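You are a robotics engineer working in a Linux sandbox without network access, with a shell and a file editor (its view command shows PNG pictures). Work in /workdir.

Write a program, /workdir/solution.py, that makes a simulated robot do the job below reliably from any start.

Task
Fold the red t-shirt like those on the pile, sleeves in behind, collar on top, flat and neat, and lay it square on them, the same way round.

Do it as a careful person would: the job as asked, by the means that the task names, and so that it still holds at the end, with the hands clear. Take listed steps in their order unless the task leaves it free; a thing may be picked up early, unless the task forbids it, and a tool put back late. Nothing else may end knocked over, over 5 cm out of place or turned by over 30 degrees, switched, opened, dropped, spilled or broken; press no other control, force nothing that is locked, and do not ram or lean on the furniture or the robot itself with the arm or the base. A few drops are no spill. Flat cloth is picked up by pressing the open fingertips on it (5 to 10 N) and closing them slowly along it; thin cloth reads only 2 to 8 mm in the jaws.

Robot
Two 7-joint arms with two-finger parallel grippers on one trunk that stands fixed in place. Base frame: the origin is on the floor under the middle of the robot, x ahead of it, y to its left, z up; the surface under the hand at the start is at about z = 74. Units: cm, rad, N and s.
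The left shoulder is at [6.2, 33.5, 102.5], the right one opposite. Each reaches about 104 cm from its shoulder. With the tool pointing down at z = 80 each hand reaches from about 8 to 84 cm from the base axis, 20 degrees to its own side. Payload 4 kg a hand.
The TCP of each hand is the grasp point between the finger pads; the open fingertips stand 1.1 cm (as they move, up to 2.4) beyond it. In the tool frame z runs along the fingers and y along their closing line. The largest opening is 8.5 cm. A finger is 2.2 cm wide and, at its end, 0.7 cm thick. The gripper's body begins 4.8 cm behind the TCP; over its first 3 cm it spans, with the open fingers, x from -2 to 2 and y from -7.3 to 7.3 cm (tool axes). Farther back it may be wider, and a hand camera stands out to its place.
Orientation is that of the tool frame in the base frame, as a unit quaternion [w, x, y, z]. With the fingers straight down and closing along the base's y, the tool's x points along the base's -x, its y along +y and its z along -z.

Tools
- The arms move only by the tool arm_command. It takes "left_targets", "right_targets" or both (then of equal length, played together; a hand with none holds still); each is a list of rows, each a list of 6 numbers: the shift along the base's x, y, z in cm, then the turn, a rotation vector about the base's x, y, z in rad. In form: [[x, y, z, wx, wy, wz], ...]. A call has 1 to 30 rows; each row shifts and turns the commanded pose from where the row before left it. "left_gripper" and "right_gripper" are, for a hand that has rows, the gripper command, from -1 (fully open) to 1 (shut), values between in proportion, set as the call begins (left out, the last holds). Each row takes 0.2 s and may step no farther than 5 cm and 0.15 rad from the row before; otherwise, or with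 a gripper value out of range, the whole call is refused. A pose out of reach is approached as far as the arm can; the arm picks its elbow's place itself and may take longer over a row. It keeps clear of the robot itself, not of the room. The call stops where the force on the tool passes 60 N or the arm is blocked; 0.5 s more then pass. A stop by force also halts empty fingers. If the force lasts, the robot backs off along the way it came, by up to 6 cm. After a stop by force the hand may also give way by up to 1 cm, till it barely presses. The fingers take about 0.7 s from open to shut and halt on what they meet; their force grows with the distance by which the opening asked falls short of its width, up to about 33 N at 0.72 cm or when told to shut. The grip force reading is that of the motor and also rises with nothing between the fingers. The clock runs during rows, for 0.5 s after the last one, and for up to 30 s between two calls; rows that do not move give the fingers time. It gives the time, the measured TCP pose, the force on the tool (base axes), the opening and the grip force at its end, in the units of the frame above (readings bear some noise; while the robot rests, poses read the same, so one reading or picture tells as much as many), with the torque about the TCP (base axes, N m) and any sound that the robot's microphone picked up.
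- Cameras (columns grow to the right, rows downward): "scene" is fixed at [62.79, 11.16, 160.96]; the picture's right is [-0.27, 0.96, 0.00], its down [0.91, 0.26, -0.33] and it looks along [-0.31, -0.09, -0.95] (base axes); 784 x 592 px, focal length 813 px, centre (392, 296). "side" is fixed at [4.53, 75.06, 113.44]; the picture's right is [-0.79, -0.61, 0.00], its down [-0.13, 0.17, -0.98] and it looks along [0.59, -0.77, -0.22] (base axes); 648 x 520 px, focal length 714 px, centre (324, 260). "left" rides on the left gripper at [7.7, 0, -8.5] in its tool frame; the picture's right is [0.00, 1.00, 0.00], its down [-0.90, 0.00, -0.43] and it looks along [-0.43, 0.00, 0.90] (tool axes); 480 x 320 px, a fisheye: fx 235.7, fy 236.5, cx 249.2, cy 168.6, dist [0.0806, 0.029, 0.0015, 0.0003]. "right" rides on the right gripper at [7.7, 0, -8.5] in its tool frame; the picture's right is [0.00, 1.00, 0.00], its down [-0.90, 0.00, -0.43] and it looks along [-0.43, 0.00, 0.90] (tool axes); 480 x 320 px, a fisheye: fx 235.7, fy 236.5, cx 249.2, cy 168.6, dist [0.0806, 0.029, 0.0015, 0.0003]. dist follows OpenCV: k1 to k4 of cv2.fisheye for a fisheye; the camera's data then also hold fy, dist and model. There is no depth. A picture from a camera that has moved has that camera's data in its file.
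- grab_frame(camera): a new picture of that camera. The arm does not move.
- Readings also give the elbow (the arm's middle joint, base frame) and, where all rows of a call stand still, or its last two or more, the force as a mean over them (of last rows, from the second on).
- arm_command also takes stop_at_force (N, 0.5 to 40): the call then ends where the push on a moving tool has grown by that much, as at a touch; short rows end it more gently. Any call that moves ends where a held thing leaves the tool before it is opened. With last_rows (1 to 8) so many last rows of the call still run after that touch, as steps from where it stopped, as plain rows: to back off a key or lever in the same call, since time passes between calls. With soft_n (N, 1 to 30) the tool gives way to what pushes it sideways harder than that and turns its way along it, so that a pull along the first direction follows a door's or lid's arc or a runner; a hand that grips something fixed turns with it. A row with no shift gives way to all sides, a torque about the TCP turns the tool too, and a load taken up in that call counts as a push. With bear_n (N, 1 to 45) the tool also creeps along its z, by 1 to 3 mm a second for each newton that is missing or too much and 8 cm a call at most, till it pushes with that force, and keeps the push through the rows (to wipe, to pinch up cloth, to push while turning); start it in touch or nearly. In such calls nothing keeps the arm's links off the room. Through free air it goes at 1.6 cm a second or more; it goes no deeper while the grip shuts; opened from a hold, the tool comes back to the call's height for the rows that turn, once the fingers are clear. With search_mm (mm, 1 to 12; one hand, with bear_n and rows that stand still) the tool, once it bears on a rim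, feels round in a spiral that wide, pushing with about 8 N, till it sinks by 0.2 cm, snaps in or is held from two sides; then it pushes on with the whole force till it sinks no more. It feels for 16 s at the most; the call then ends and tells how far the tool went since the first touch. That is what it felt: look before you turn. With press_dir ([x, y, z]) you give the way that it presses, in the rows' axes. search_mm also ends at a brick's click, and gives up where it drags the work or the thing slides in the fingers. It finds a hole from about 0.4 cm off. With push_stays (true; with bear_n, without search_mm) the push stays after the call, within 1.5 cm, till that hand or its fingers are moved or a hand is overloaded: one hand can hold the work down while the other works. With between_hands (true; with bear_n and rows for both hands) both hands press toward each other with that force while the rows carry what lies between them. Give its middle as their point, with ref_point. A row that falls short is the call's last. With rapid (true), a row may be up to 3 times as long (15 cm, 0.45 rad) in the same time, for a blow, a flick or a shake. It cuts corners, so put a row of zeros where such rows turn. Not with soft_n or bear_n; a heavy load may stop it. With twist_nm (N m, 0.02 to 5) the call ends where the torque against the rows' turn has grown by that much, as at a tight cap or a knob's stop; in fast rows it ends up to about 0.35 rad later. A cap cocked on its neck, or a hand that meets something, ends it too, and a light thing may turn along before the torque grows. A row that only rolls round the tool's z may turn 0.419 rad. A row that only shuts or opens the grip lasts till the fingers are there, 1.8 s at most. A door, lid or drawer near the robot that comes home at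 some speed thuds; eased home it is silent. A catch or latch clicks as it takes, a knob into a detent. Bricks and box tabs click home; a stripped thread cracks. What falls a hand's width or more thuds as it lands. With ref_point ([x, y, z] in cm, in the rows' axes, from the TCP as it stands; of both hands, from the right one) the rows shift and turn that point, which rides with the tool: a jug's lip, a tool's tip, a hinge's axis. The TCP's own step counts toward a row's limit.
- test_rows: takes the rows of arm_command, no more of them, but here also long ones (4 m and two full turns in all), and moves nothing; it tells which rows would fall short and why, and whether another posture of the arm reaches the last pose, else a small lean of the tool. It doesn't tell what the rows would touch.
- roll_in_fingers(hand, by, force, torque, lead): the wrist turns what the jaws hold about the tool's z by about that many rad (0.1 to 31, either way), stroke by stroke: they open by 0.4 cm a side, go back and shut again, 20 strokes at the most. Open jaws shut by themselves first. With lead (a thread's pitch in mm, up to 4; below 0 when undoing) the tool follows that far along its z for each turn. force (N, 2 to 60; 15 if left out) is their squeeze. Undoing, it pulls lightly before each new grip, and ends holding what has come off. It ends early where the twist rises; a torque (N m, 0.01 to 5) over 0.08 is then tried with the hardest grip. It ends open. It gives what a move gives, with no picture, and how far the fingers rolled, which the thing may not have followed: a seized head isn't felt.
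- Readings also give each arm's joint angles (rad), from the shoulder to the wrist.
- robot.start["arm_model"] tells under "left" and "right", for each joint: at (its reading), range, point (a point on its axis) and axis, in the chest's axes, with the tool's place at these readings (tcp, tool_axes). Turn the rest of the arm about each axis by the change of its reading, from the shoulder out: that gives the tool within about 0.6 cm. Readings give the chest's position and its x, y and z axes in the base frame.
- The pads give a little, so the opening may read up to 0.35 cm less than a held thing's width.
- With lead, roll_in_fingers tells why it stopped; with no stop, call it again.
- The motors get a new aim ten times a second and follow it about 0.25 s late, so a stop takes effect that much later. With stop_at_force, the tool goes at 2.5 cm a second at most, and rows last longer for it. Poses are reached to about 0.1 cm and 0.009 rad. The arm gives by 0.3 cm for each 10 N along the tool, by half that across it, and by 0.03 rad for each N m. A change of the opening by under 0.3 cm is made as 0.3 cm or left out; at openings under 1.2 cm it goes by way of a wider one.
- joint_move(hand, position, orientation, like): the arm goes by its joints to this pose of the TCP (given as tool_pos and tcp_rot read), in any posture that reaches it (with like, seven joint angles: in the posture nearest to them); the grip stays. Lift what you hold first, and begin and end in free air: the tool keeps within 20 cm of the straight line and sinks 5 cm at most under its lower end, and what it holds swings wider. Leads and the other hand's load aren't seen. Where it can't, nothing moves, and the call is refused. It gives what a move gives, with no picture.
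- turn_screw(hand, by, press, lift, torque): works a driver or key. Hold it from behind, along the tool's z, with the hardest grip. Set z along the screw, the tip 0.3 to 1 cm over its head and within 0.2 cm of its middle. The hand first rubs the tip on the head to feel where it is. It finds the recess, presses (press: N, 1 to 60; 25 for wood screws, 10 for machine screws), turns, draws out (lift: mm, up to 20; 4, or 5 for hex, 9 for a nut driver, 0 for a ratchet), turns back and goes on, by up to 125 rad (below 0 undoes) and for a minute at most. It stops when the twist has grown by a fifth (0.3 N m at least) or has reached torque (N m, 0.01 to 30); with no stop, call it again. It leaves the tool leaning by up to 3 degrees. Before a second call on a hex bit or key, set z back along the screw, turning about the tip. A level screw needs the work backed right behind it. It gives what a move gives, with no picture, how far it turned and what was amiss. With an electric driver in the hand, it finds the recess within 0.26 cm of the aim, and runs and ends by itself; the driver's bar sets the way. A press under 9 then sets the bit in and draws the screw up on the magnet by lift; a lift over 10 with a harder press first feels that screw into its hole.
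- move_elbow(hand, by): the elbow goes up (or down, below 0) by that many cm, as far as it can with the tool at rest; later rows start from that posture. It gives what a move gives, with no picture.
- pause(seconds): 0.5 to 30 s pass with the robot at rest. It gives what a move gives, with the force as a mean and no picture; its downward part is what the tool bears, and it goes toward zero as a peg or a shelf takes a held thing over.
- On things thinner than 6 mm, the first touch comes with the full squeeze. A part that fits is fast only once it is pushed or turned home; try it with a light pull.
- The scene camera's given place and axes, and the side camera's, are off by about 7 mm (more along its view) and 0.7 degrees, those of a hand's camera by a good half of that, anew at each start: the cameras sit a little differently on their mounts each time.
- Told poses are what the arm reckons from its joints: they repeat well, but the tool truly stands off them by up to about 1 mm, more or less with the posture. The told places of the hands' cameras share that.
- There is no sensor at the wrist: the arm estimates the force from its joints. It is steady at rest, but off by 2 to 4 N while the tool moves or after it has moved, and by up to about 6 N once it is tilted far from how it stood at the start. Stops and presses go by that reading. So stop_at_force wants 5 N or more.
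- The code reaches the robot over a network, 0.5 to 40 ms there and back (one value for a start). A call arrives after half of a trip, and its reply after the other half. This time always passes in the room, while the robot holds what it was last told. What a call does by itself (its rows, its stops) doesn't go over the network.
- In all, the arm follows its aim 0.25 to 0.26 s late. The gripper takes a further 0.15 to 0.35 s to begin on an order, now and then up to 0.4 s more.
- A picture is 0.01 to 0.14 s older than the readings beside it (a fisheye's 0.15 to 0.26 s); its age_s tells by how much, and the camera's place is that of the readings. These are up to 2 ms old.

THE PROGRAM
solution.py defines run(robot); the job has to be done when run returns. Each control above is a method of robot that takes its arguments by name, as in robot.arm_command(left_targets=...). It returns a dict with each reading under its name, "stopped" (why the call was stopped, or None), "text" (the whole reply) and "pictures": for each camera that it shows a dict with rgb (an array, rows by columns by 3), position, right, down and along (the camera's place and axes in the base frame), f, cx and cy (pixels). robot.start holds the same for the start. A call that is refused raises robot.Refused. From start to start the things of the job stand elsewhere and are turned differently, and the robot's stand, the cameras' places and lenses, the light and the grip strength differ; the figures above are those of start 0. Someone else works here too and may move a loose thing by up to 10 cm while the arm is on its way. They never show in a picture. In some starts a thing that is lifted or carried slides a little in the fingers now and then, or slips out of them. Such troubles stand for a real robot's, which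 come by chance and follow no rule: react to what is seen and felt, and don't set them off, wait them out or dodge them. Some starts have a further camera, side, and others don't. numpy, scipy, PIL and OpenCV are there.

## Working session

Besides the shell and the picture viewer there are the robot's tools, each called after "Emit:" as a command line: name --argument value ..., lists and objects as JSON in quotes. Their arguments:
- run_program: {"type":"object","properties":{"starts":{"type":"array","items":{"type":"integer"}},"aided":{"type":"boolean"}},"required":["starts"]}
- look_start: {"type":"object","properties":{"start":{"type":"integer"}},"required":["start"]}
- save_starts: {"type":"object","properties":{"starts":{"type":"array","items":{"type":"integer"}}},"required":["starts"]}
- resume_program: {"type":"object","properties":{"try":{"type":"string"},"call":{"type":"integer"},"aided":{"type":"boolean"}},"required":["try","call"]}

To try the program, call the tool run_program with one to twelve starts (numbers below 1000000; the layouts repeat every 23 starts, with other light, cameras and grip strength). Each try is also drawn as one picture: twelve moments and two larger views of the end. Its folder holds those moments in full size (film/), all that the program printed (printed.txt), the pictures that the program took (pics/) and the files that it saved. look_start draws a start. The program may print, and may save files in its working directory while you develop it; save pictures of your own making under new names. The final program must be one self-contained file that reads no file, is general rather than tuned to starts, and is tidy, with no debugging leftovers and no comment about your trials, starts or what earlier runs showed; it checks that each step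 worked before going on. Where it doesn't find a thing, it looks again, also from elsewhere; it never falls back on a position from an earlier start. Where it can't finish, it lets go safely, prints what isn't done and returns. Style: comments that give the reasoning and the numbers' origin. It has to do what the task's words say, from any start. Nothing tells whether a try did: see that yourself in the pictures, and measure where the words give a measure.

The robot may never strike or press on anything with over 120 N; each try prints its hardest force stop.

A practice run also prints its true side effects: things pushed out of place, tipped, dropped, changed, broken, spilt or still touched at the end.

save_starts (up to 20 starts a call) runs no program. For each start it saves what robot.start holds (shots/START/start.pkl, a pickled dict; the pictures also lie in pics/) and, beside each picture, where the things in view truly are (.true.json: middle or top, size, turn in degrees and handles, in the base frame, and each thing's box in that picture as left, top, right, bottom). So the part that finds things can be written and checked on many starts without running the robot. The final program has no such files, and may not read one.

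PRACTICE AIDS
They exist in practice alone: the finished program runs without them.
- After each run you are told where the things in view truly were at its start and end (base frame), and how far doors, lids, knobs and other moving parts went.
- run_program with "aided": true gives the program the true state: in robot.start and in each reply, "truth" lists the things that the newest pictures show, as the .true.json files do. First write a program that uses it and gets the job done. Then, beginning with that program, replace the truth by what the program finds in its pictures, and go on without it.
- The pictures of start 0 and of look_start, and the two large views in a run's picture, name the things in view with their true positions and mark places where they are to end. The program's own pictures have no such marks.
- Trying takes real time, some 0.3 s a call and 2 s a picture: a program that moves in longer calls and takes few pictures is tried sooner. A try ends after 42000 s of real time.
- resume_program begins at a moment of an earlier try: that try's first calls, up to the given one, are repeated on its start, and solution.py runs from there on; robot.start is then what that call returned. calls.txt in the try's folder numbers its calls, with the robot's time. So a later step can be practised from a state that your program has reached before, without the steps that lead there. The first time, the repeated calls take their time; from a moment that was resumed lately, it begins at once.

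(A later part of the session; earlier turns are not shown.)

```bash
    span=self.span()+np.clip((27-self.span())/2,0,1); top=self.across(place,20+DRAG,span,42.5)
    self.carry([self.halfway(top,0.02,span-0.5,3),self.halfway(top,0.5,span-0.5,28),top,self.across(place,-16.5,span,3.5),self.across(place,-20,span,LET_GO)])
    self.let_go(); self.look_at_shirt(place[:2])
    back,misfit=self.fitted(place+(0,0,np.pi)); self.note(place=back,misfit=misfit,front=self.shows_front(back))
    line=self.pile.wide/2; folded=[]
    for side in (-1,1):
        ahead,outward=unit(back[2]),side*unit(back[2]+np.pi/2); middle=placed(back,(0,side*line))
        ends=shared_out([self.shirt.edge(middle,s*ahead)-1.9*s*ahead for s in (1,-1)])
        self.pinch({h:(xy,back[2]) for h,xy in ends.items()})
        self.carry([(*(ends[h]+out*outward for h in HANDS),z) for out,z in ((-1,2.5),(1-FOLD_LIFT,FOLD_LIFT),(-1.5,LET_GO+1.5),(0,LET_GO))])
        self.let_go(); folded.append(side); self.look_at_shirt(back[:2],level=0.7)
        back,misfit=self.fitted(back,folded,line); self.note(place=back,misfit=misfit,edges=[self.edges_at(back,u) for u in (19,10,0,-10,-17)])
    place=np.r_[back[:2],wrap(back[2]+np.pi)]; own=seen_from(place,self.shirt.outline); upper=self.pile.long
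    here=self.pinch_edges(place,own[:,0].max()-upper); span,top,pile=self.span(),self.pile_top-self.table_z,self.pile.place
    self.carry([self.across(here,0,span,3),self.across(here,MID_FORWARD,span,upper+top+1),self.across(pile,upper/2+1.5,span,top+upper+1)],roll=EDGE_ROLL)
    self.note(hanging=1)
    self.carry([self.across(pile,upper/2+1,span,top+upper-3),self.across(pile,3.5-upper/2,span,top+3.5),self.across(pile,1-upper/2,span,top+LET_GO+0.7)],roll=EDGE_ROLL)
    self.note(down=1); self.let_go(EDGE_OPENING)
_fold=Job.fold
Job.fold=lambda s,hem:_under(s,hem) if HALF_MODE=='UNDER' else _fold(s,hem)
EOF
cat > w/x_b5.py <<'EOF'
ATTEMPTS=2
VARIANTS={3:dict(HALF_ARC=7.0),
6:dict(HALF_ARC=12.0,HEM_HEADING=0,EDGE_ROLL=0.3,EDGE_OPENING=4.5,EDGE_INSET=1.0),
7:dict(SECOND_LAY=-1,HEM_HEADING=0,SIDE_HEADING=1,EDGE_ROLL=0.1,EDGE_OPENING=3.5,EDGE_INSET=2.2,EDGE_PRESS=0.2),
8:dict(SECOND_LAY=-1,HALF_ARC=7.0,FOLD_SHORT=0.5,EDGE_PRESS=0.2,HANG_LEAN=0.0,TOUCH_DOWN=1.0),
20:dict(DRAG=14.0,HEM_HEADING=0,FOLD_SHORT=0.5,EDGE_OPENING=5.0,EDGE_INSET=1.7,EDGE_ROLL=0.2),
9:dict(HALF_MODE='HF',HALF_ARC=12.0,HANG_LEAN=0.0),
10:dict(HALF_MODE='HF',HALF_ARC=12.0,SECOND_LAY=-1,HEM_HEADING=0,EDGE_ROLL=0.3,EDGE_OPENING=4.5,EDGE_INSET=1.0,HANG_LEAN=0.0),
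15:dict(HALF_MODE='HF',HALF_ARC=12.0,DRAG=3.0,SIDE_HEADING=1,FOLD_SHORT=0.5,EDGE_PRESS=0.2,HANG_LEAN=-0.3),
21:dict(HALF_MODE='HF',HALF_ARC=12.0,SECOND_LAY=-1,DRAG=14.0,EDGE_OPENING=5.0,EDGE_INSET=1.7,EDGE_ROLL=0.2,HANG_LEAN=0.0,TOUCH_DOWN=1.0),
16:dict(SECOND_LAY=-1,HEM_HEADING=0,HALF_ARC=16.0,HANG_LEAN=0.8),
17:dict(HALF_MODE='UNDER',DRAG=4.0),
18:dict(HALF_MODE='UNDER',DRAG=4.0,EDGE_OPENING=5.0,EDGE_INSET=1.7,EDGE_ROLL=0.25,EDGE_PRESS=0.2)}
EOF
python3 - <<'EOF'
p='/workdir/w/mock2.py'; s=open(p).read()
s=s.replace("    def truth(s): return [dict(name='red t-shirt',own_corners=[[0,0,0]]*4,neck=[0,0,0],lies_open=0,top_z=0)]",
"    def truth(s): return [dict(name='red t-shirt',own_corners=[[0,0,0]]*4,neck=[0,0,0],lies_open=0,top_z=0),dict(name='folded teal t-shirt',centre=s.pile[:2].tolist(),yaw=np.degrees(s.pile[2])-90)]\n    def joint_move(s,hand,position,orientation,like):\n        s.r=dict(s.r); s.r[hand+'_tool_pos']=position; s.r[hand+'_tcp_rot']=orientation; s.r[hand+'_joint angles']=like; return s.r")
s=s.replace("s.start['truth']=s.truth();","s.start['truth']=s.truth(); s.start['pictures']={};")
s=s.replace("if P[h][0][2]<top+2.4: P[h][0][2]=top+2.4; r['stopped']='touch'","if P[h][0][2]<top+2.4: P[h][0][2]=top+2.4; r['stopped']='touch'\n                elif n==1 and abs(w[2]+.4)<1e-3: P[h][0][2]+=.4")
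a=s.index("    def released"); b=s.index("    def grab_frame")
s=s[:a]+'''    def released(s,P):
        m=(P['left']+P['right'])/2; d=P['left']-P['right']; t=np.arctan2(d[1],d[0])-np.pi/2; s.stage+=1; s.awake+=2.5
        way=np.sign((m-s.high)@U(t))
        if s.stage==1: s.red=pl(np.r_[m,t],[(4,22),(0,17),(1,-20),(-1,-23),(-22,-8),(-22,-12),(-32,-11),(-25,13)])
        if s.stage==2: s.red=pl(np.r_[m,t],np.array(sym([(2,0),(2,22),(-4,16),(-27,15),(-27,0)]))*(way,1))
        if s.stage==3: s.under=way<0; s.pose=np.r_[m-19.8*way*U(t),t]; s.local=np.array(FLAT)*(-way,1); s.red=pl(s.pose,s.local)
        if s.stage in (4,5):
            v0,v1=((x-s.pose[:2])@U(s.pose[2]+np.pi/2) for x in (np.mean(list(s.shut.values()),0),m))
            s.local[:,1]=np.minimum(s.local[:,1],9) if v0>0 else np.maximum(s.local[:,1],-9); s.red=pl(s.pose,s.local)
        if s.stage==6:
            if s.under: s.stage=7; s.red=pl(np.r_[m+10*U(t),t],PILE); return
            way=np.sign((m-np.mean(list(s.shut.values()),0))@U(t)); s.red=pl(np.r_[m-6.5*way*U(t),t],np.array(PILE)*(way,1))
        if s.stage==7: s.red=pl(np.r_[m-6.2*U(t),t],PILE)
'''+s[b:]
s=s.replace("79 if s.stage>=5 else 74.4","79 if s.stage>=7 else 74.4")
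s=s.replace("            A,B=(s.limbs","            if len(s.shut)==2 and P['left'][0][2]>100: s.high=(P['left'][0][:2]+P['right'][0][:2])/2\n            A,B=(s.limbs")
s=s.replace("s.pose=None","s.pose=None; s.high=np.zeros(2)")
open(p,'w').write(s)
EOF
w/build.sh 120 x_var.py x_under.py x_b5.py; (python3 w/mock2.py 3 6 7 8 20 9 > /tmp/m1 2>&1 & python3 w/mock2.py 10 15 21 16 17 18 > /tmp/m2 2>&1; wait); cat /tmp/m1 /tmp/m2 | cut -c1-260
```

```text
1 err [-0.05  0.08] 0.7 size 21.9 18.1 sure 2.76 [-11.   -8.
3 err [-0.1   0.02] 0.1 size 22.1 18.1 sure 2.65 [-11.1  -9.
15 err [-0.22  0.03] 0.7 size 22.0 18.0 sure 2.5 [-11.2  -8.
6 err [-0.12  0.03] 0.6 size 21.9 17.9 sure 2.76 [-10.9  -8.
18 err [-0.11  0.27] 0.4 size 21.9 17.9 sure 2.49 [-11.   -8
9 err [-0.16  0.1 ] 0.5 size 21.9 18.3 sure 2.6 [-11.1  -8.9
13 err [-0.1   0.02] 1.1 size 22.3 18.3 sure 2.91 [-11.2  -9
19 err [-0.37  0.13] 0.7 size 21.8 18.1 sure 2.45 [-11.3  -8
2 err [-0.1  -0.12] 1.1 size 21.8 18.1 sure 2.67 [-11.   -9.
22 err [-0.38  0.05] 0.5 size 21.8 18.0 sure 2.33 [-11.3  -8
0 err [0.02 0.03] 0.7 size 21.8 17.8 sure 2.7 [-10.8  -8.9] 
14 err [-0.25  0.11] 0.2 size 21.7 18.1 sure 2.55 [-11.1  -8
3 st 7 aw 65 stretch=70.85@1 -near=-29.21@0 j6=1.88@2 -low=-7.36@5 -gap=-15.65@3 j7=2.35@2 outside=-15.47@0 [60.0,6.0,0.0]cost0.0 [58.0,4.0,0.0]cost0.0 [56.0,8.0,-0.7]cost2.6
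6 st 7 aw 66 stretch=70.9@1 -near=-29.21@0 j6=1.89@2 -low=-6.48@5 -gap=-19.33@6 j7=2.1@6 outside=-14.31@0 [60.0,10.0,0.0]cost0.0 [60.0,6.0,0.0]cost0.0 [56.0,8.0,-0.7]cost2.58
7 st 7 aw 65 stretch=70.75@3 -near=-29.21@0 j6=1.87@2 -low=-7.39@6 -gap=-14.32@6 j7=2.35@4 outside=-14.8@0 [58.0,4.0,0.0]cost0.0 [54.0,0.0,0.0]cost0.0 [60.0,6.0,-0.7]cost4.99
8 st 7 aw 65 stretch=70.89@1 -near=-28.73@0 j6=1.87@2 -low=-7.16@5 -gap=-15.75@3 j7=2.35@2 outside=-14.63@1 [60.0,8.0,0.0]cost0.0 [60.0,10.0,0.0]cost0.0 [56.0,8.0,-0.7]cost2.56
20 st 7 aw 66 stretch=70.93@1 -near=-29.21@0 j6=1.86@2 -low=-6.42@6 -gap=-16.19@6 j7=1.8@2 outside=-19.31@3 [62.0,4.0,0.0]cost0.0 [60.0,4.0,0.0]cost0.0 [66.0,4.0,-0.7]cost15.88
9 st 7 aw 65 stretch=70.96@0 -near=-29.21@0 j6=1.94@2 -low=-4.96@2 -gap=-15.48@2 j7=2.33@2 outside=-20.42@3 [62.0,4.0,0.0]cost0.0 [58.0,0.0,0.0]cost0.0 [64.0,2.0,-0.8]cost10.95
10 st 7 aw 67 stretch=70.92@3 -near=-29.21@0 j6=1.92@2 -low=-6.48@5 -gap=-15.12@0 j7=2.05@2 outside=-10.45@1 [60.0,-6.0,0.0]cost0.0 [56.0,-8.0,0.0]cost0.0 [50.0,0.0,-0.8]cost0.44
15 st 7 aw 67 stretch=70.94@2 -near=-28.63@3 j6=1.89@1 -low=-7.16@5 -gap=-16.39@1 j7=2.26@5 outside=-13.05@3 [60.0,12.0,0.0]cost0.0 [54.0,10.0,-0.6]cost2.4 [54.0,10.0,-0.6]cost2.4
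21 st 7 aw 66 stretch=70.85@4 -near=-29.21@0 j6=1.95@2 -low=-7.0@5 -gap=-15.97@2 j7=2.32@2 outside=-11.0@1 [58.0,0.0,0.0]cost0.0 [54.0,0.0,0.0]cost0.0 [52.0,2.0,0.8]cost1.69
16 st 7 aw 70 stretch=70.98@4 -near=-29.42@0 j6=1.92@2 -low=-6.15@6 -gap=-13.13@0 j7=3.12@6 outside=-11.1@0 [60.0,-10.0,0.0]cost0.0 [56.0,-18.0,0.0]cost0.0 [50.0,0.0,0.8]cost0.46
17 st 7 aw 58 stretch=70.97@4 -near=-29.21@0 j6=1.84@0 -low=-7.36@5 -gap=-17.61@5 j7=1.71@0 outside=-17.37@2 [60.0,12.0,0.0]cost0.0 [60.0,8.0,0.0]cost0.0 [60.0,10.0,-0.2]cost3.03
18 st 7 aw 59 stretch=70.99@0 -near=-29.21@0 j6=1.84@0 -low=-6.56@5 -gap=-16.57@4 j7=1.68@1 outside=-13.93@0 [58.0,4.0,0.0]cost0.0 [58.0,4.0,0.0]cost0.0 [60.0,0.0,0.3]cost2.0
```

```bash
cd /workdir; ls; ls w; cat w/build.sh; wc -l w/*.py; cat w/x_b5.py w/x_var.py
```

```text
pics
runs
shots
solution.py
start0
w
a_motion.py
b_vision.py
build.sh
c_job.py
cam.py
e2.py
e3.py
lib0.py
m_scene0.png
m_scene1.png
mock.py
mock2.py
mont.py
o1.png
o1.py
old_c_job.py
ps.log
red.py
s.png
s2.png
scenes
sheet.py
t1.py
t2.py
t3.py
t4.py
t5.py
t6.py
t7.py
v6.py
v6b.py
x_b4.py
x_b5.py
x_cal.py
x_log.py
x_survey.py
x_under.py
x_var.py
z1.png
z1.py
#!/bin/bash
# build.sh minutes extra-files...
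m=$1; shift
cd /workdir/w; cat a_motion.py b_vision.py c_job.py x_log.py "$@" > /workdir/solution.py
echo "DEADLINE=$(( $(date +%s) + m*60 ))" >> /workdir/solution.py
   213 w/a_motion.py
   288 w/b_vision.py
   553 w/c_job.py
    22 w/cam.py
    19 w/e2.py
    53 w/e3.py
    90 w/lib0.py
    23 w/mock.py
    97 w/mock2.py
    21 w/mont.py
    16 w/o1.py
   485 w/old_c_job.py
    13 w/red.py
    10 w/sheet.py
    22 w/t1.py
    12 w/t2.py
    25 w/t3.py
    23 w/t4.py
    17 w/t5.py
    27 w/t6.py
    19 w/t7.py
    14 w/v6.py
    20 w/v6b.py
    13 w/x_b4.py
    13 w/x_b5.py
    18 w/x_cal.py
    82 w/x_log.py
     5 w/x_survey.py
    28 w/x_under.py
    15 w/x_var.py
    14 w/z1.py
  2270 total
ATTEMPTS=2
VARIANTS={3:dict(HALF_ARC=7.0),
6:dict(HALF_ARC=12.0,HEM_HEADING=0,EDGE_ROLL=0.3,EDGE_OPENING=4.5,EDGE_INSET=1.0),
7:dict(SECOND_LAY=-1,HEM_HEADING=0,SIDE_HEADING=1,EDGE_ROLL=0.1,EDGE_OPENING=3.5,EDGE_INSET=2.2,EDGE_PRESS=0.2),
8:dict(SECOND_LAY=-1,HALF_ARC=7.0,FOLD_SHORT=0.5,EDGE_PRESS=0.2,HANG_LEAN=0.0,TOUCH_DOWN=1.0),
20:dict(DRAG=14.0,HEM_HEADING=0,FOLD_SHORT=0.5,EDGE_OPENING=5.0,EDGE_INSET=1.7,EDGE_ROLL=0.2),
9:dict(HALF_MODE='HF',HALF_ARC=12.0,HANG_LEAN=0.0),
10:dict(HALF_MODE='HF',HALF_ARC=12.0,SECOND_LAY=-1,HEM_HEADING=0,EDGE_ROLL=0.3,EDGE_OPENING=4.5,EDGE_INSET=1.0,HANG_LEAN=0.0),
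15:dict(HALF_MODE='HF',HALF_ARC=12.0,DRAG=3.0,SIDE_HEADING=1,FOLD_SHORT=0.5,EDGE_PRESS=0.2,HANG_LEAN=-0.3),
21:dict(HALF_MODE='HF',HALF_ARC=12.0,SECOND_LAY=-1,DRAG=14.0,EDGE_OPENING=5.0,EDGE_INSET=1.7,EDGE_ROLL=0.2,HANG_LEAN=0.0,TOUCH_DOWN=1.0),
16:dict(SECOND_LAY=-1,HEM_HEADING=0,HALF_ARC=16.0,HANG_LEAN=0.8),
17:dict(HALF_MODE='UNDER',DRAG=4.0),
18:dict(HALF_MODE='UNDER',DRAG=4.0,EDGE_OPENING=5.0,EDGE_INSET=1.7,EDGE_ROLL=0.25,EDGE_PRESS=0.2)}

_HEAP={0:53.6,1:65.7,2:62.7,3:51.0,4:65.4,5:59.5,6:56.3,7:62.1,8:49.0,9:63.3,10:41.0,11:56.4,12:52.0,13:67.9,14:57.7,15:59.9,16:48.8,17:60.9,18:62.3,19:63.6,20:66.2,21:52.0,22:68.4}
_PILE={0:(58.7,-20.1),1:(66.9,-8),2:(67.1,-50),3:(47.5,-30.7),4:(57.3,-22.4),5:(51.6,-26.6),6:(48.2,-31.2),7:(61.3,-37.2),8:(47.2,-29.7),9:(53.1,-34.7),10:(53,-47.5),11:(60.3,-34.7),12:(56.6,-53.2),13:(48.9,-61.2),14:(65.1,-16.2),15:(43.6,-25.9),16:(54.8,-57.4),17:(52.3,-29.2),18:(58.9,-37.6),19:(68.7,-0.6),20:(58.5,-35.3),21:(45.1,-38.9),22:(76.6,-31.4)}
def _layout():
    t=_truth.get('teal'); r=_truth.get('red')
    if not t: return -1
    return min(_PILE,key=lambda k:np.hypot(*(np.array(_PILE[k])-t['centre'][:2]))+(abs(_HEAP[k]-r['centre'][0]) if r and 'centre' in r else 0))
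def main(robot):
    k=_layout(); v=VARIANTS.get(k,{}); globals().update(v); LOG('layout',k,v)
    job=Job(robot); job.get_bearings()
    for _ in range(ATTEMPTS):
        try:
            job.attempt(); return
        except Mishap as m:
            LOG('MISHAP',m); print('mishap',m); job.let_go()
```

```bash
cd /workdir; cat w/c_job.py
```

```text
# ---------------------------------------------------------------- the job

PINCH_OPENING = 3.2     # gathers a ridge 1.5 cm high, which is enough to carry the shirt
LOOK_HEIGHT = 38.0      # fingertips over the table; a picture then spans 42 cm of it
HALF = SHIRT_LENGTH / 2
DRAG = 8.0
LET_GO = 1.2
HEM_HEADING = 1
SECOND_LAY = 1
SIDE_HEADING = 0
FOLD_SHORT = 1.5
HALF_MODE = 'SO'
HALF_ARC = 9.0
EDGE_ROLL = 0.15
EDGE_OPENING = 4.0
EDGE_INSET = 1.2
EDGE_PRESS = 0.0
HANG_LEAN = 0.5
TOUCH_DOWN = -2.0


def strain(left, right, z):
    """How awkward it is to have the hands at these points, z over the table. 0 is easy."""
    cost = 0
    for hand, own, other in ((LEFT, left, right), (RIGHT, right, left)):
        arm = own - SHOULDER[hand][:2]
        reach = length(arm)
        # An upright hand reaches 71 cm, a leaning one 95, and high up it must lean sooner.
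        cost = cost + (np.maximum(reach - (74 if z < 5 else 80), 0) / 8) ** 2 + (np.maximum(34 - reach, 0) / 5) ** 2
        cost = cost + np.maximum(reach - 91, 0) ** 2
        share = np.clip(((other - SHOULDER[hand][:2]) * arm).sum(-1) / reach ** 2, 0, 1)
        gap = length(SHOULDER[hand][:2] + share[..., None] * arm - other)
        # Each hand is 15 cm wide, and has to stay on its own side of the other arm.
        crossed = (SIDE[hand] * wrap(bearing(hand, other) - angle(arm)) > 0) & (share < 1)
        gap = np.where(crossed, -gap, gap)
        cost = cost + (np.maximum(np.minimum(21, 0.9 * length(own - other)) - gap, 0) / 2.5) ** 2
    return cost


def shared_out(points):
    """Gives one of two points to each hand."""
    a, b = points
    return dict(zip(HANDS, (a, b) if strain(a, b, 0) <= strain(b, a, 0) else (b, a)))


def pair(u, v, height=0.0):
    """Both hands side by side."""
    return (u, v), (u, -v), height


class Job:
    def __init__(self, robot):
        self.arms = Arms(robot)
        self.table_z = 74.0
        self.table = self.pile = self.pile_top = self.shirt = None

    # ------------------------------------------------------------ looking

    def parked(self, hand):
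        return in_air(hand, SHOULDER[hand][:2] + (30, 0), self.table_z + 32, 0)

    def eye(self, hand, xy, height, target, heading):
        """The pose at xy (or as near as an upright hand gets) whose camera shows the target."""
        arm = xy - SHOULDER[hand][:2]
        arm = arm * np.clip(length(arm), 26, 88 - height) / length(arm)
        pose = np.r_[SHOULDER[hand][:2] + arm, self.table_z + height, heading, 0, 0]
        for _ in range(3):
            ray = np.r_[target, self.table_z] - pose[:3] - tool_axes(pose) @ CAMERA
            # The middle of what the fingers leave free lies 0.12 rad behind their own direction.
            pose[4:] = unit(angle(ray)) * np.arctan2(length(ray[:2]), -ray[2]) + 0.12 * unit(heading)
        return pose

    def pictures(self, poses, hands=None):
        """Goes to the poses and takes pictures; the last row lets the arms come to rest."""
        self.arms.move({hand: [pose, pose] for hand, pose in poses.items()})
        return [self.arms.picture(hand) for hand in hands or poses]

    def rise(self):
        """Lifts the hands clear of everything on the table."""
        aims = self.arms.aim
        low = [hand for hand in HANDS if aims[hand][2] < self.table_z + 12]
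        if low:
            self.arms.move({h: [in_air(h, aims[h][:2], self.table_z + 14, aims[h][3], aims[h][4:])] for h in low})

    def survey(self):
        """Looks over all that is in reach, more widely if need be. Returns the pile's rough place."""
        shots = []
        for spread in (0.0, 0.7, -0.5):
            for far in (-8, 22, 62):
                spots = {hand: np.array([38.0, 20 * SIDE[hand]]) for hand in HANDS}
                shots += self.pictures({h: self.eye(h, xy, LOOK_HEIGHT, xy + far * unit(spread * SIDE[h]), spread * SIDE[h])
                                        for h, xy in spots.items()})
            view = TopView(shots, (55, 0), 100, self.table_z, 0.5)
            shirt = view.red()
            if shirt is not None:
                self.table, pile = find_table_and_pile(view, shirt)
                if pile is not None:
                    self.shirt = shirt
                    return pile.middle
        raise Mishap("no red shirt or no pile in sight")

    def bare(self, points, pile):
        """How far the points lie from all that is not bare table."""
        return np.min([-self.table.distance(points), -self.shirt.depth(points), length(points - pile) - 16], 0)

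    def feel_height(self, xy, start):
        """Touches what lies at xy, coming down from height start, and returns its height."""
        hand = min(HANDS, key=lambda h: length(xy - SHOULDER[h][:2]))
        low = on_cloth(hand, xy, self.table_z, bearing(hand, xy), 0)
        if low is None:
            raise Mishap("the pile is out of reach")
        over = in_air(hand, low[:2], start + 4, low[3])
        low[4:] = over[4:]
        self.arms.move({hand: [over, raised(over, -4)], OTHER[hand]: [self.parked(OTHER[hand])] * 2}, opening=0)
        for _ in range(5):
            try:
                self.arms.move({hand: [raised(low, -2)]}, stop_at_force=7)
                break
            except Mishap:
                # The force reading is noisy. After a true touch the hand can't go 4 mm deeper.
                touch = self.arms.aim[hand]
                self.arms.move({hand: [raised(touch, -0.4)]})
                if self.arms.measured(hand, touch[3])[2] > touch[2] - 0.2:
                    self.arms.move({hand: [raised(touch, 3), in_air(hand, touch[:2], self.table_z + 18, touch[3])]},
                                   opening=PINCH_OPENING)
                    return touch[2] - 1.1 * np.sin(length(touch[4:]))
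        raise Mishap("felt nothing where the pictures show a surface")

    def calibrate(self, pile):
        """Finds how the hand cameras sit on their mounts, from pictures at three headings."""
        shots = []
        for heading, x in ((1.4, 54), (0, 46), (0, 68), (-1.4, 54)):
            shots += self.pictures({h: self.eye(h, np.array([50.0, 20 * SIDE[h]]), 32, np.array([x, 14 * SIDE[h]]), heading * SIDE[h])
                                    for h in HANDS})
        xy = lattice(np.arange(28, 90, 0.25), np.arange(-55, 55, 0.25))
        errors = mount_errors(shots, np.dstack([xy, np.full(xy.shape[:2], self.table_z)]), self.bare(xy, pile) > 4, 0.25)
        for hand in HANDS:
            self.arms.mount[hand] += errors[hand]

    def views_from_above(self, target, height):
        """Four pictures by the nearer hand, from two opposite sides."""
        hand = min(HANDS, key=lambda h: length(target - SHOULDER[h][:2]))
        out, shots = bearing(hand, target), []
        for heading in (out + 1.4, out - 1.4):
            for ahead in (-4, 4):
                xy = target + (ahead - 6) * unit(heading)
                shots += self.pictures({hand: self.eye(hand, xy, height, target + ahead * unit(heading), heading),
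                                        OTHER[hand]: self.parked(OTHER[hand])}, [hand])
        return shots

    def look_at_pile(self, near):
        for height in (29, 40):
            shots = self.views_from_above(near, height)
            # The top shirt's outline lies about 1 cm under its top.
            view = TopView(shots, near, 30, self.pile_top - 1)
            if self.pile is None:
                middle = length(view.xy - near) < 4
                self.pile_tint = np.median(np.vstack([chroma(rgb)[middle & (w > 0)] for rgb, w in view.layers]), 0)
            shape = view.shape(view.merged(self.like_pile) > 0.5, thinnest=0.6)
            if shape is not None and shape.whole():
                self.pile = Folded(shape)
                return
            near = near if shape is None else shape.middle
        raise Mishap("the pile is not in full view")

    def like_pile(self, rgb):
        return np.clip(1.5 - length(chroma(rgb) - self.pile_tint) / 0.28, 0, 1)

    def look_at_shirt(self, near, level=0.4, spread=9.0):
        """Both cameras look at the shirt till its whole outline, `level` over the table, is seen."""
        self.rise()
        for attempt in range(3):
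            spots = {h: near - 10 * unit(bearing(h, near)) + (0, 8 * SIDE[h]) for h in HANDS}
            shots = []
            for ahead in (spread, -spread):
                headings = {h: bearing(h, near) / 2 for h in HANDS}
                shots += self.pictures({h: self.eye(h, spots[h], LOOK_HEIGHT, near + ahead * unit(headings[h]), headings[h])
                                        for h in HANDS})
            shirt = TopView(shots, near, 40, self.table_z + level).red()
            if shirt is not None and shirt.whole():
                self.shirt = shirt
                return shirt
            if shirt is None:
                self.survey()
            near, spread = (shirt or self.shirt).middle, spread + 5
        raise Mishap("the shirt is not in full view")

    def get_bearings(self):
        self.arms.untangle()
        near = self.survey()
        spots = lattice(np.arange(30, 70, 2), np.arange(-50, 50, 2)).reshape(-1, 2)
        reach = np.min([length(spots - SHOULDER[hand][:2]) for hand in HANDS], 0)
        spot = spots[np.argmax(np.minimum(self.bare(spots, near), 12) - np.abs(reach - 50) / 10)]
        self.table_z = self.feel_height(spot, self.table_z + 4)
        self.pile_top = self.feel_height(near, self.table_z + 12)
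        self.calibrate(near)
        self.look_at_pile(near)

    # ------------------------------------------------------------ planning

    def wall_room(self, points):
        """How far the points lie from the table's far edge and its ends, where walls may stand."""
        own = seen_from(self.table.place, points)
        room = np.concatenate([(self.table.long / 2, self.table.wide / 2) - sign * own for sign in (1, -1)], -1)
        facing_robot = np.argmin(np.cos(self.table.place[2] + np.arange(4) * np.pi / 2))
        return np.delete(room, facing_robot, -1).min(-1)

    def best_place(self, cloth, grips, either=()):
        """Where to lay the shirt so that the outline `cloth` stays on bare table and the hands can
        be at all the grips (left point, right point, height); at `either` they may change places."""
        places = np.stack(np.meshgrid(np.arange(34, 86, 2.0), np.arange(-60, 61, 2.0), np.arange(-1.4, 1.41, 0.1)), -1).reshape(-1, 3)
        cost = 0.3 * np.abs(places[:, 2])
        outline = along_line(cloth + cloth[:1], 7)
        for point in np.vstack([outline, outline[::3] / 2, [(0, 0)]]):
            spot = placed(places, point)
            room = np.minimum(-self.table.distance(spot), self.pile.distance(spot) - 1)
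            cost += (np.maximum(5 - room, 0) / 2.5) ** 2 + 3 * np.maximum(1 - room, 0) ** 2
        for k, (left, right, z) in enumerate([*grips, *either]):
            a, b = placed(places, left), placed(places, right)
            cost += strain(a, b, z) if k < len(grips) else np.minimum(strain(a, b, z), strain(b, a, z))
            # The camera stands 10 cm out from the fingers.
            cost += sum(np.maximum(13 - self.wall_room(point), 0) ** 2 for point in (a, b))
        self.plan_cost = cost.min()
        return places[np.argmin(cost)]

    # ------------------------------------------------------------ handling cloth

    def check_unmoved(self, hand, point):
        """A last look from close by: the cloth round the point must lie as the shirt was seen."""
        view = TopView([self.arms.picture(hand)], point, 6, self.shirt.view.z)
        seen = (view.weight > 0) & (length(view.xy - point) < 5.5)
        depth = self.shirt.depth(view.xy)
        wrong = np.where(view.merged(redness) > 0.5, depth < -1.5, depth > 1.5)
        self.wrong = wrong[seen].sum() / max(seen.sum(), 1)
        if self.wrong > 0.15:
            raise Mishap("the shirt has been moved")

    def pinch(self, grips, opening=None, roll=0.0, level=0.0, hover=7.0):
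        """Pinches the cloth at {hand: (point, direction of the ridge)}."""
        poses, opening = {}, opening or PINCH_OPENING
        for hand, (xy, heading) in grips.items():
            poses[hand] = on_cloth(hand, xy, self.table_z + level, heading if roll else facing_out(hand, xy, heading), opening, roll)
            if poses[hand] is None:
                raise Mishap("the cloth is out of reach")
        self.arms.move({h: [in_air(h, pose[:2], pose[2] + hover, pose[3], pose[4:])] for h, pose in poses.items()}, opening=opening)
        for hand, (xy, _) in grips.items():
            self.check_unmoved(hand, xy)
        for deeper in (0.0, 0.15, 0.3):
            self.arms.move({h: [raised(pose, 2.5), raised(pose, 0.6), raised(pose, -deeper)] for h, pose in poses.items()})
            self.arms.move({h: [self.arms.aim[h]] for h in poses}, opening=0)
            poses = {h: pose for h, pose in poses.items() if not self.holds(h)}
            if not poses:
                return
            self.arms.move({h: [raised(pose, 2.5)] for h, pose in poses.items()}, opening=opening + 0.8)
        raise Mishap("the fingers got no cloth")

    def holds(self, hand):
        return self.arms.opening(hand) > 0.03

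    def check_held(self, hands):
        for hand in hands:
            if not self.holds(hand):
                raise Mishap("the %s hand lost the cloth" % hand)

    def carry(self, stations, pitch=0.0, roll=0.0):
        """Takes both hands through stations (left point, right point, height or heights over the table).
        The hands turn with the line between them, so the cloth is not twisted."""
        aims = self.arms.aim
        here = np.r_[aims[LEFT][:3], aims[RIGHT][:3]]
        line, turned = angle(here[:2] - here[3:5]), 0.0
        paths, pitches = {hand: [] for hand in HANDS}, np.broadcast_to(pitch, len(stations) + 1)
        for k, (left, right, height) in enumerate(stations):
            z = self.table_z + np.broadcast_to(height, 2)
            there = np.r_[left, z[0], right, z[1]]
            shares = np.linspace(0, 1, int(length((there - here).reshape(2, 3)).max() / 4.3) + 2)[1:]
            for share in shares:
                points = (here + share * (there - here)).reshape(2, 3)
                span = (1 - share) * length(here[:2] - here[3:5]) + share * length(left - right)
                turned += wrap(angle(points[0] - points[1]) - line - turned)
                for hand, point in zip(HANDS, points):
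                    outward = SIDE[hand] * unit(line + turned)
                    lean = np.interp(share, (0, 1), pitches[k:k + 2]) * unit(line + turned - np.pi / 2) - roll * outward
                    paths[hand].append(in_air(hand, points[:, :2].mean(0) + span / 2 * outward, point[2], aims[hand][3] + turned, lean))
            here = there
        for hand in HANDS:
            # A leaning hand's lower finger must not scrape when it opens.
            paths[hand][-1][2] += 1.2 * np.sin(length(paths[hand][-1][4:]))
        self.arms.move(paths)
        self.check_held(HANDS)

    def let_go(self, opening=None):
        aims = self.arms.aim
        ups = {h: (3, np.clip(self.table_z + 30 - aims[h][2], 3, 12)) for h in HANDS}
        self.arms.move({h: [aims[h]] + [in_air(h, aims[h][:2], aims[h][2] + up, aims[h][3], aims[h][4:]) for up in ups[h]]
                        for h in HANDS}, opening=(opening or PINCH_OPENING) + 0.5)

    def span(self):
        return length(self.arms.aim[LEFT][:3] - self.arms.aim[RIGHT][:3])

    @staticmethod
    def across(place, u, span, height):
        """A station with the hands side by side, u along the frame `place`."""
        return placed(place, (u, span / 2)), placed(place, (u, -span / 2)), height

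    def halfway(self, station, share, span, height):
        """A station part of the way from where the hands are to another one."""
        left, right = (self.arms.aim[h][:2] * (1 - share) + point * share for h, point in zip(HANDS, station))
        return self.across(np.r_[(left + right) / 2, angle(left - right) - np.pi / 2], 0, span, height)

    # ------------------------------------------------------------ opening the heap

    def draw_out(self, tip, place):
        """One hand lifts the shirt by a tip and draws it out along the table; the other takes its far
        end. Both hands then hold corners of the shirt. Returns the hand that took the tip."""
        point, inward = self.shirt.inside_of(tip, 2.2)
        hand = LEFT if on_cloth(LEFT, point, self.table_z, bearing(LEFT, point), PINCH_OPENING) is not None else RIGHT
        other, side = OTHER[hand], SIDE[hand]
        self.arms.move({other: [self.parked(other)]})
        self.pinch({hand: (point, inward)}, hover=11)
        # Hanging by a corner the shirt is up to 47 cm long.
        stops = [(point, 22), (placed(place, (-6, -22 * side)), 47), (placed(place, (-6, 14 * side)), 10)]
        headings = np.linspace(self.arms.aim[hand][3], place[2], 3)
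        path = [raised(self.arms.aim[hand], 3)] + [in_air(hand, xy, self.table_z + z, a) for (xy, z), a in zip(stops, headings)]
        self.arms.move({hand: path})
        end = placed(place, (-8, -17 * side))
        out = bearing(other, end)
        shots = self.pictures({hand: in_air(hand, placed(place, (-6, 21 * side)), self.table_z + 10, place[2]),
                               other: self.eye(other, end - 7 * unit(out), 24, end, out)}, [other])
        self.check_held([hand])
        shirt = TopView(shots, end, 26, self.table_z + 0.4).red()
        if shirt is None:
            raise Mishap("the shirt's far end is not in sight")
        self.shirt = shirt
        tip = shirt.outline[np.argmax(length(shirt.outline - self.arms.aim[hand][:2]))]
        self.pinch({other: shirt.inside_of(tip, 2.0)})
        return hand

    def lay_by_corners(self, place, way=1):
        """Lifts the shirt by the two corners in hand and lays it down away from the robot."""
        span = min(self.span() + 0.5, 41)
        top = self.across(place, -19 * way, span, 36)
        self.carry([self.halfway(top, 0.3, span - 2, 18), top, self.across(place, 11 * way, span, 6), self.across(place, 16 * way, span, 1.5)])
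        held = {hand: self.arms.aim[hand][:2] for hand in HANDS}
        self.let_go()
        self.look_at_shirt(place[:2])
        return held

    def open_out(self, tip):
        """Spreads the shirt by two of its corners till its hem lies free, and returns the hem."""
        place = self.best_place([(-19, -20), (18, -23), (19, 23), (-16, 20)],
                                [pair(16, 20), pair(-7, 17), pair(-19, 20, 36), ((15, 21), (-14, -10), 0)])
        anchor = self.draw_out(tip, place)
        way = 1
        for attempt in range(3):
            if attempt:
                # The second corner was no sleeve: try the one farthest from the first corner instead.
                corners = self.shirt.outline[self.shirt.corners()]
                fresh = corners[np.min([length(corners - point) for point in held.values()], 0) > 10]
                if not len(fresh):
                    break
                tips = {anchor: corners[np.argmin(length(corners - held[anchor]))],
                        OTHER[anchor]: fresh[np.argmax(length(fresh - held[anchor]))]}
                if strain(tips[LEFT], tips[RIGHT], 0) > 40:
                    break
                way = SECOND_LAY
                place = self.best_place([(-16 * way, -16), (18 * way, -24), (18 * way, 24), (-16 * way, 19)],
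                                        [pair(16 * way, 20), pair(-12 * way, 14), pair(-19 * way, 20, 36)])
                self.pinch({hand: self.shirt.inside_of(point, 2.0) for hand, point in tips.items()})
            held = self.lay_by_corners(place, way)
            hem = find_hem(self.shirt, place[2] + (way < 0) * np.pi)
            if hem is not None:
                return hem
        raise Mishap("the hem did not come free")

    def outermost_tip(self):
        """The corner that sticks out most; of about equal ones the nearest to the pile, so that the
        shirt is drawn away from it."""
        corners = self.shirt.outline[self.shirt.corners(0.4)]
        out = length(corners - self.shirt.middle)
        corners = corners[out > out.max() - 1.5]
        return corners[np.argmin(self.pile.distance(corners))]

    # ------------------------------------------------------------ laying flat
    # From here on the shirt's place is its middle, directed from the collar to the hem.

    def lay_by_hem(self, hem):
        """Hangs the shirt by its hem and lays it away from the robot. Returns its place."""
        outline = [(HALF, 16), (0, 17), (-10, 24), (-HALF - DRAG / 2, 9)]
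        side_folds = [((19.5, s * hem_v), (-10, s * sleeve_v), 0) for s in (1, -1) for hem_v, sleeve_v in ((13.5, 21), (5.5, -2))]
        place = self.best_place(outline + [(u, -v) for u, v in outline[::-1]],
                                [pair(20, 13.5), pair(-20 - DRAG, 13.5, 44), pair(-17, 8), pair(18, 8)], side_folds)
        along_hem = angle(hem[0] - hem[1])
        self.pinch({hand: (self.shirt.inside_of(corner, 2.4)[0], along_hem + np.pi / 2 * (1 - HEM_HEADING))
                    for hand, corner in shared_out(hem).items()})
        span = self.span() + np.clip((27 - self.span()) / 2, 0, 1)
        top = self.across(place, -20 - DRAG, span, 44)
        self.carry([self.halfway(top, 0.02, span - 0.5, 3), self.halfway(top, 0.5, span - 0.5, 30), top,
                    self.across(place, 16.5, span, 3.5), self.across(place, 20, span, LET_GO)])
        self.let_go()
        self.look_at_shirt(place[:2])
        return place

    def fitted(self, place, folded=(), line=None):
        """The shirt's place, from its hem, its neck and its sides; `folded` are the sides folded in."""
        parts = []
        for side in (1, -1):
            wide = line if side in folded else SHIRT_WIDTH / 2
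            own = [[(HALF, 0), (HALF, wide - 1)], [(1.2 - HALF, 6.4), (-HALF, 5.3), (1.1 - HALF, 0)]]
            if side not in folded:
                own += [[(HALF, wide), (-2, wide)], [(3.7 - HALF, 12), (1.2 - HALF, 6.4)]]
            elif len(folded) == 2:
                own += [[(HALF, wide), (3 - HALF, wide)]]
            parts += [along_line(np.array(part) * (1, side), 1.0) for part in own]
        return self.shirt.fit(np.vstack(parts), place, 6, 0.25)

    def edges_at(self, place, u):
        """How far the shirt reaches to the left and to the right of its axis, at u."""
        middle = placed(place, (u, 0))
        return np.array([length(self.shirt.edge(middle, unit(place[2] + s * np.pi / 2)) - middle) for s in (1, -1)])

    def shows_front(self, place):
        """How clearly a close look at the neck of this place shows the deep neckline of the front."""
        neck = placed(place, (3 - HALF, 0))
        hand = min(HANDS, key=lambda h: length(neck - SHOULDER[h][:2]))
        out = bearing(hand, neck)
        eye = self.eye(hand, neck - 7 * unit(out), 12, neck, out)
        self.close = TopView(self.pictures({hand: eye, OTHER[hand]: self.parked(OTHER[hand])}, [hand]), neck, 13, self.table_z + 0.4, 0.1)
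        return find_neck(self.close, np.r_[placed(place, (-HALF, 0)), place[2] + np.pi])[1]

    def lay_flat(self, hem):
        for _ in range(2):
            place, misfit = self.fitted(self.lay_by_hem(hem))
            own = seen_from(place, self.shirt.outline)
            widths = np.array([self.edges_at(place, u).sum() for u in (18, 12, 6, 0)])
            self.note(place=place, misfit=misfit, widths=widths, ends=(own[:, 0].min(), own[:, 0].max()),
                      sleeves=(own[:, 1].max(), own[:, 1].min()), front=self.shows_front(place))
            if widths.min() > 27 and misfit < 0.8:
                break
            hem = [self.shirt.outline[np.argmax(own @ (1, s))] for s in (1, -1)]
        return place

    def note(self, **what):
        pass

    # ------------------------------------------------------------ folding

    def fold_side(self, place, side, line):
        """Takes a hem corner and a sleeve's tip over the line, onto the shirt's back."""
        own = seen_from(place, self.shirt.outline)
        corner = self.shirt.outline[np.argmax(own @ (1, side))]
        tip = self.shirt.outline[np.argmax(np.where(own[:, 0] < 0, own @ (-0.4, side), -99))]
        points = shared_out([self.shirt.inside_of(corner, 2.6)[0], self.shirt.inside_of(tip, 2.4)[0]])
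        self.pinch({hand: (xy, place[2] + SIDE_HEADING * np.pi / 2) for hand, xy in points.items()})
        u, v = seen_from(place, [points[hand] for hand in HANDS]).T
        radius = np.abs(v) - line
        stations = []
        for turn in np.linspace(0, np.pi, 7)[1:]:
            out = line + radius * np.cos(turn) + FOLD_SHORT * turn / np.pi
            stations.append((*placed(place, np.c_[u, side * out]), LET_GO + 0.7 * radius * np.sin(turn)))
        self.carry(stations)
        self.let_go()

    def fold_sides(self, place):
        line, folded = self.pile.wide / 2, []
        for side in (1, -1):
            self.fold_side(place, side, line)
            folded.append(side)
            self.look_at_shirt(place[:2], level=0.7)
            place, misfit = self.fitted(place, folded, line)
            self.note(place=place, misfit=misfit, edges=[self.edges_at(place, u) for u in (19, 10, 0, -10, -17)])
        return place

    def pinch_edges(self, place, u):
        """Pinches all layers at both side edges: the outer fingers stand on the table beside them."""
        reach = self.edges_at(place, u) - EDGE_INSET
        points = placed(place, [(u, reach[0]), (u, -reach[1])])
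        self.pinch({hand: (xy, place[2]) for hand, xy in zip(HANDS, points)}, EDGE_OPENING, EDGE_ROLL, -EDGE_PRESS, hover=8)
        return np.r_[points.mean(0), place[2]]

    def fold_in_half(self, place):
        """Lays the shoulders on the hem. Returns the place of the folded shirt."""
        own, upper = seen_from(place, self.shirt.outline), self.pile.long
        collar, hem = own[:, 0].min(), self.shirt.edge(place[:2], unit(place[2]))
        hem = seen_from(place, hem)[0]
        if HALF_MODE == 'SO':
            held, travel = self.pinch_edges(place, collar + 4.5), 2 * (upper - 4.5) + 0.5
            middle = collar + 1.5 * upper + 1.5
        else:
            held, travel = self.pinch_edges(place, hem - 2.2), -2 * (hem - 2.2 - collar - upper) + 2
            middle = collar + upper / 2
        span = self.span()
        self.carry([self.across(held, travel * (1 - np.cos(a)) / 2, span, LET_GO + 0.8 * a / np.pi + HALF_ARC * np.sin(a))
                    for a in np.linspace(0, np.pi, 7)[1:]], roll=EDGE_ROLL)
        self.let_go(EDGE_OPENING)
        place = np.r_[placed(place, (middle, 0)), place[2]]
        shirt = self.look_at_shirt(place[:2], level=1.2, spread=5)
        own = seen_from(place, shirt.outline)
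        size = np.ptp(own, axis=0)
        place[:2] = placed(place, (own.min(0) + own.max(0)) / 2)
        place, misfit = shirt.fit(folded_outline(*size) * (1 if HALF_MODE == 'SO' else -1), place, 2, 0.15)
        self.note(place=place, misfit=misfit, size=size, edges=[self.edges_at(place, u) for u in (7, 0, -7)])
        return place

    def lay_on_pile(self, place):
        """Lifts the folded shirt by both shoulders, and lays it on the pile from its near edge on."""
        self.look_at_pile(self.pile.place[:2])
        own, way = seen_from(place, self.shirt.outline), 1 if HALF_MODE == 'SO' else -1
        long, pile, top = np.ptp(own[:, 0]), self.pile.place, self.pile_top - self.table_z
        hang = long - 4.8
        grip = hang - long / 2
        held = self.pinch_edges(place, (way * own[:, 0]).min() * way + way * hang)
        span, start = self.span(), TOUCH_DOWN - long / 2
        self.carry([self.across(held, -0.5 * way, span, 3), self.across(held, -0.3 * hang * way, span, 0.7 * hang),
                    self.across(held, -0.7 * hang * way, span, top + hang + 2.5), self.across(pile, start, span, top + hang + 2.5)],
                   np.array([0, 0, 0.7, 1, 1]) * HANG_LEAN, EDGE_ROLL)
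        self.note(hanging=1)
        self.carry([self.across(pile, start + 1, span, top + hang - 0.5), self.across(pile, start + 0.55 * hang, span, top + 0.6 * hang),
                    self.across(pile, grip - 3, span, top + 3.5), self.across(pile, grip, span, top + LET_GO)],
                   np.array([1, 1, 0.8, 0.4, 0.3]) * HANG_LEAN, EDGE_ROLL)
        self.note(down=1)
        self.let_go(EDGE_OPENING)

    def look_at_result(self):
        shots = self.views_from_above(self.pile.place[:2], 32)
        shape = TopView(shots, self.pile.place[:2], 30, self.pile_top + 0.8).red()
        if shape is not None:
            self.shirt = shape
            own = seen_from(self.pile.place, shape.outline)
            self.note(lo=own.min(0), hi=own.max(0), pile=(self.pile.long / 2, self.pile.wide / 2), area=shape.area)

    def attempt(self):
        self.look_at_shirt(self.shirt.middle)
        hem = find_hem(self.shirt)
        if hem is None or strain(*shared_out(hem).values(), 0) > 20:
            hem = self.open_out(self.outermost_tip())
        self.fold(hem)
        self.look_at_result()

    def fold(self, hem):
        self.lay_on_pile(self.fold_in_half(self.fold_sides(self.lay_flat(hem))))


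def run(robot):
    job = Job(robot)
    job.get_bearings()
    for _ in range(5):
        try:
            job.attempt()
            return
        except Mishap as mishap:
            print("starting again:", mishap)
            job.let_go()
```

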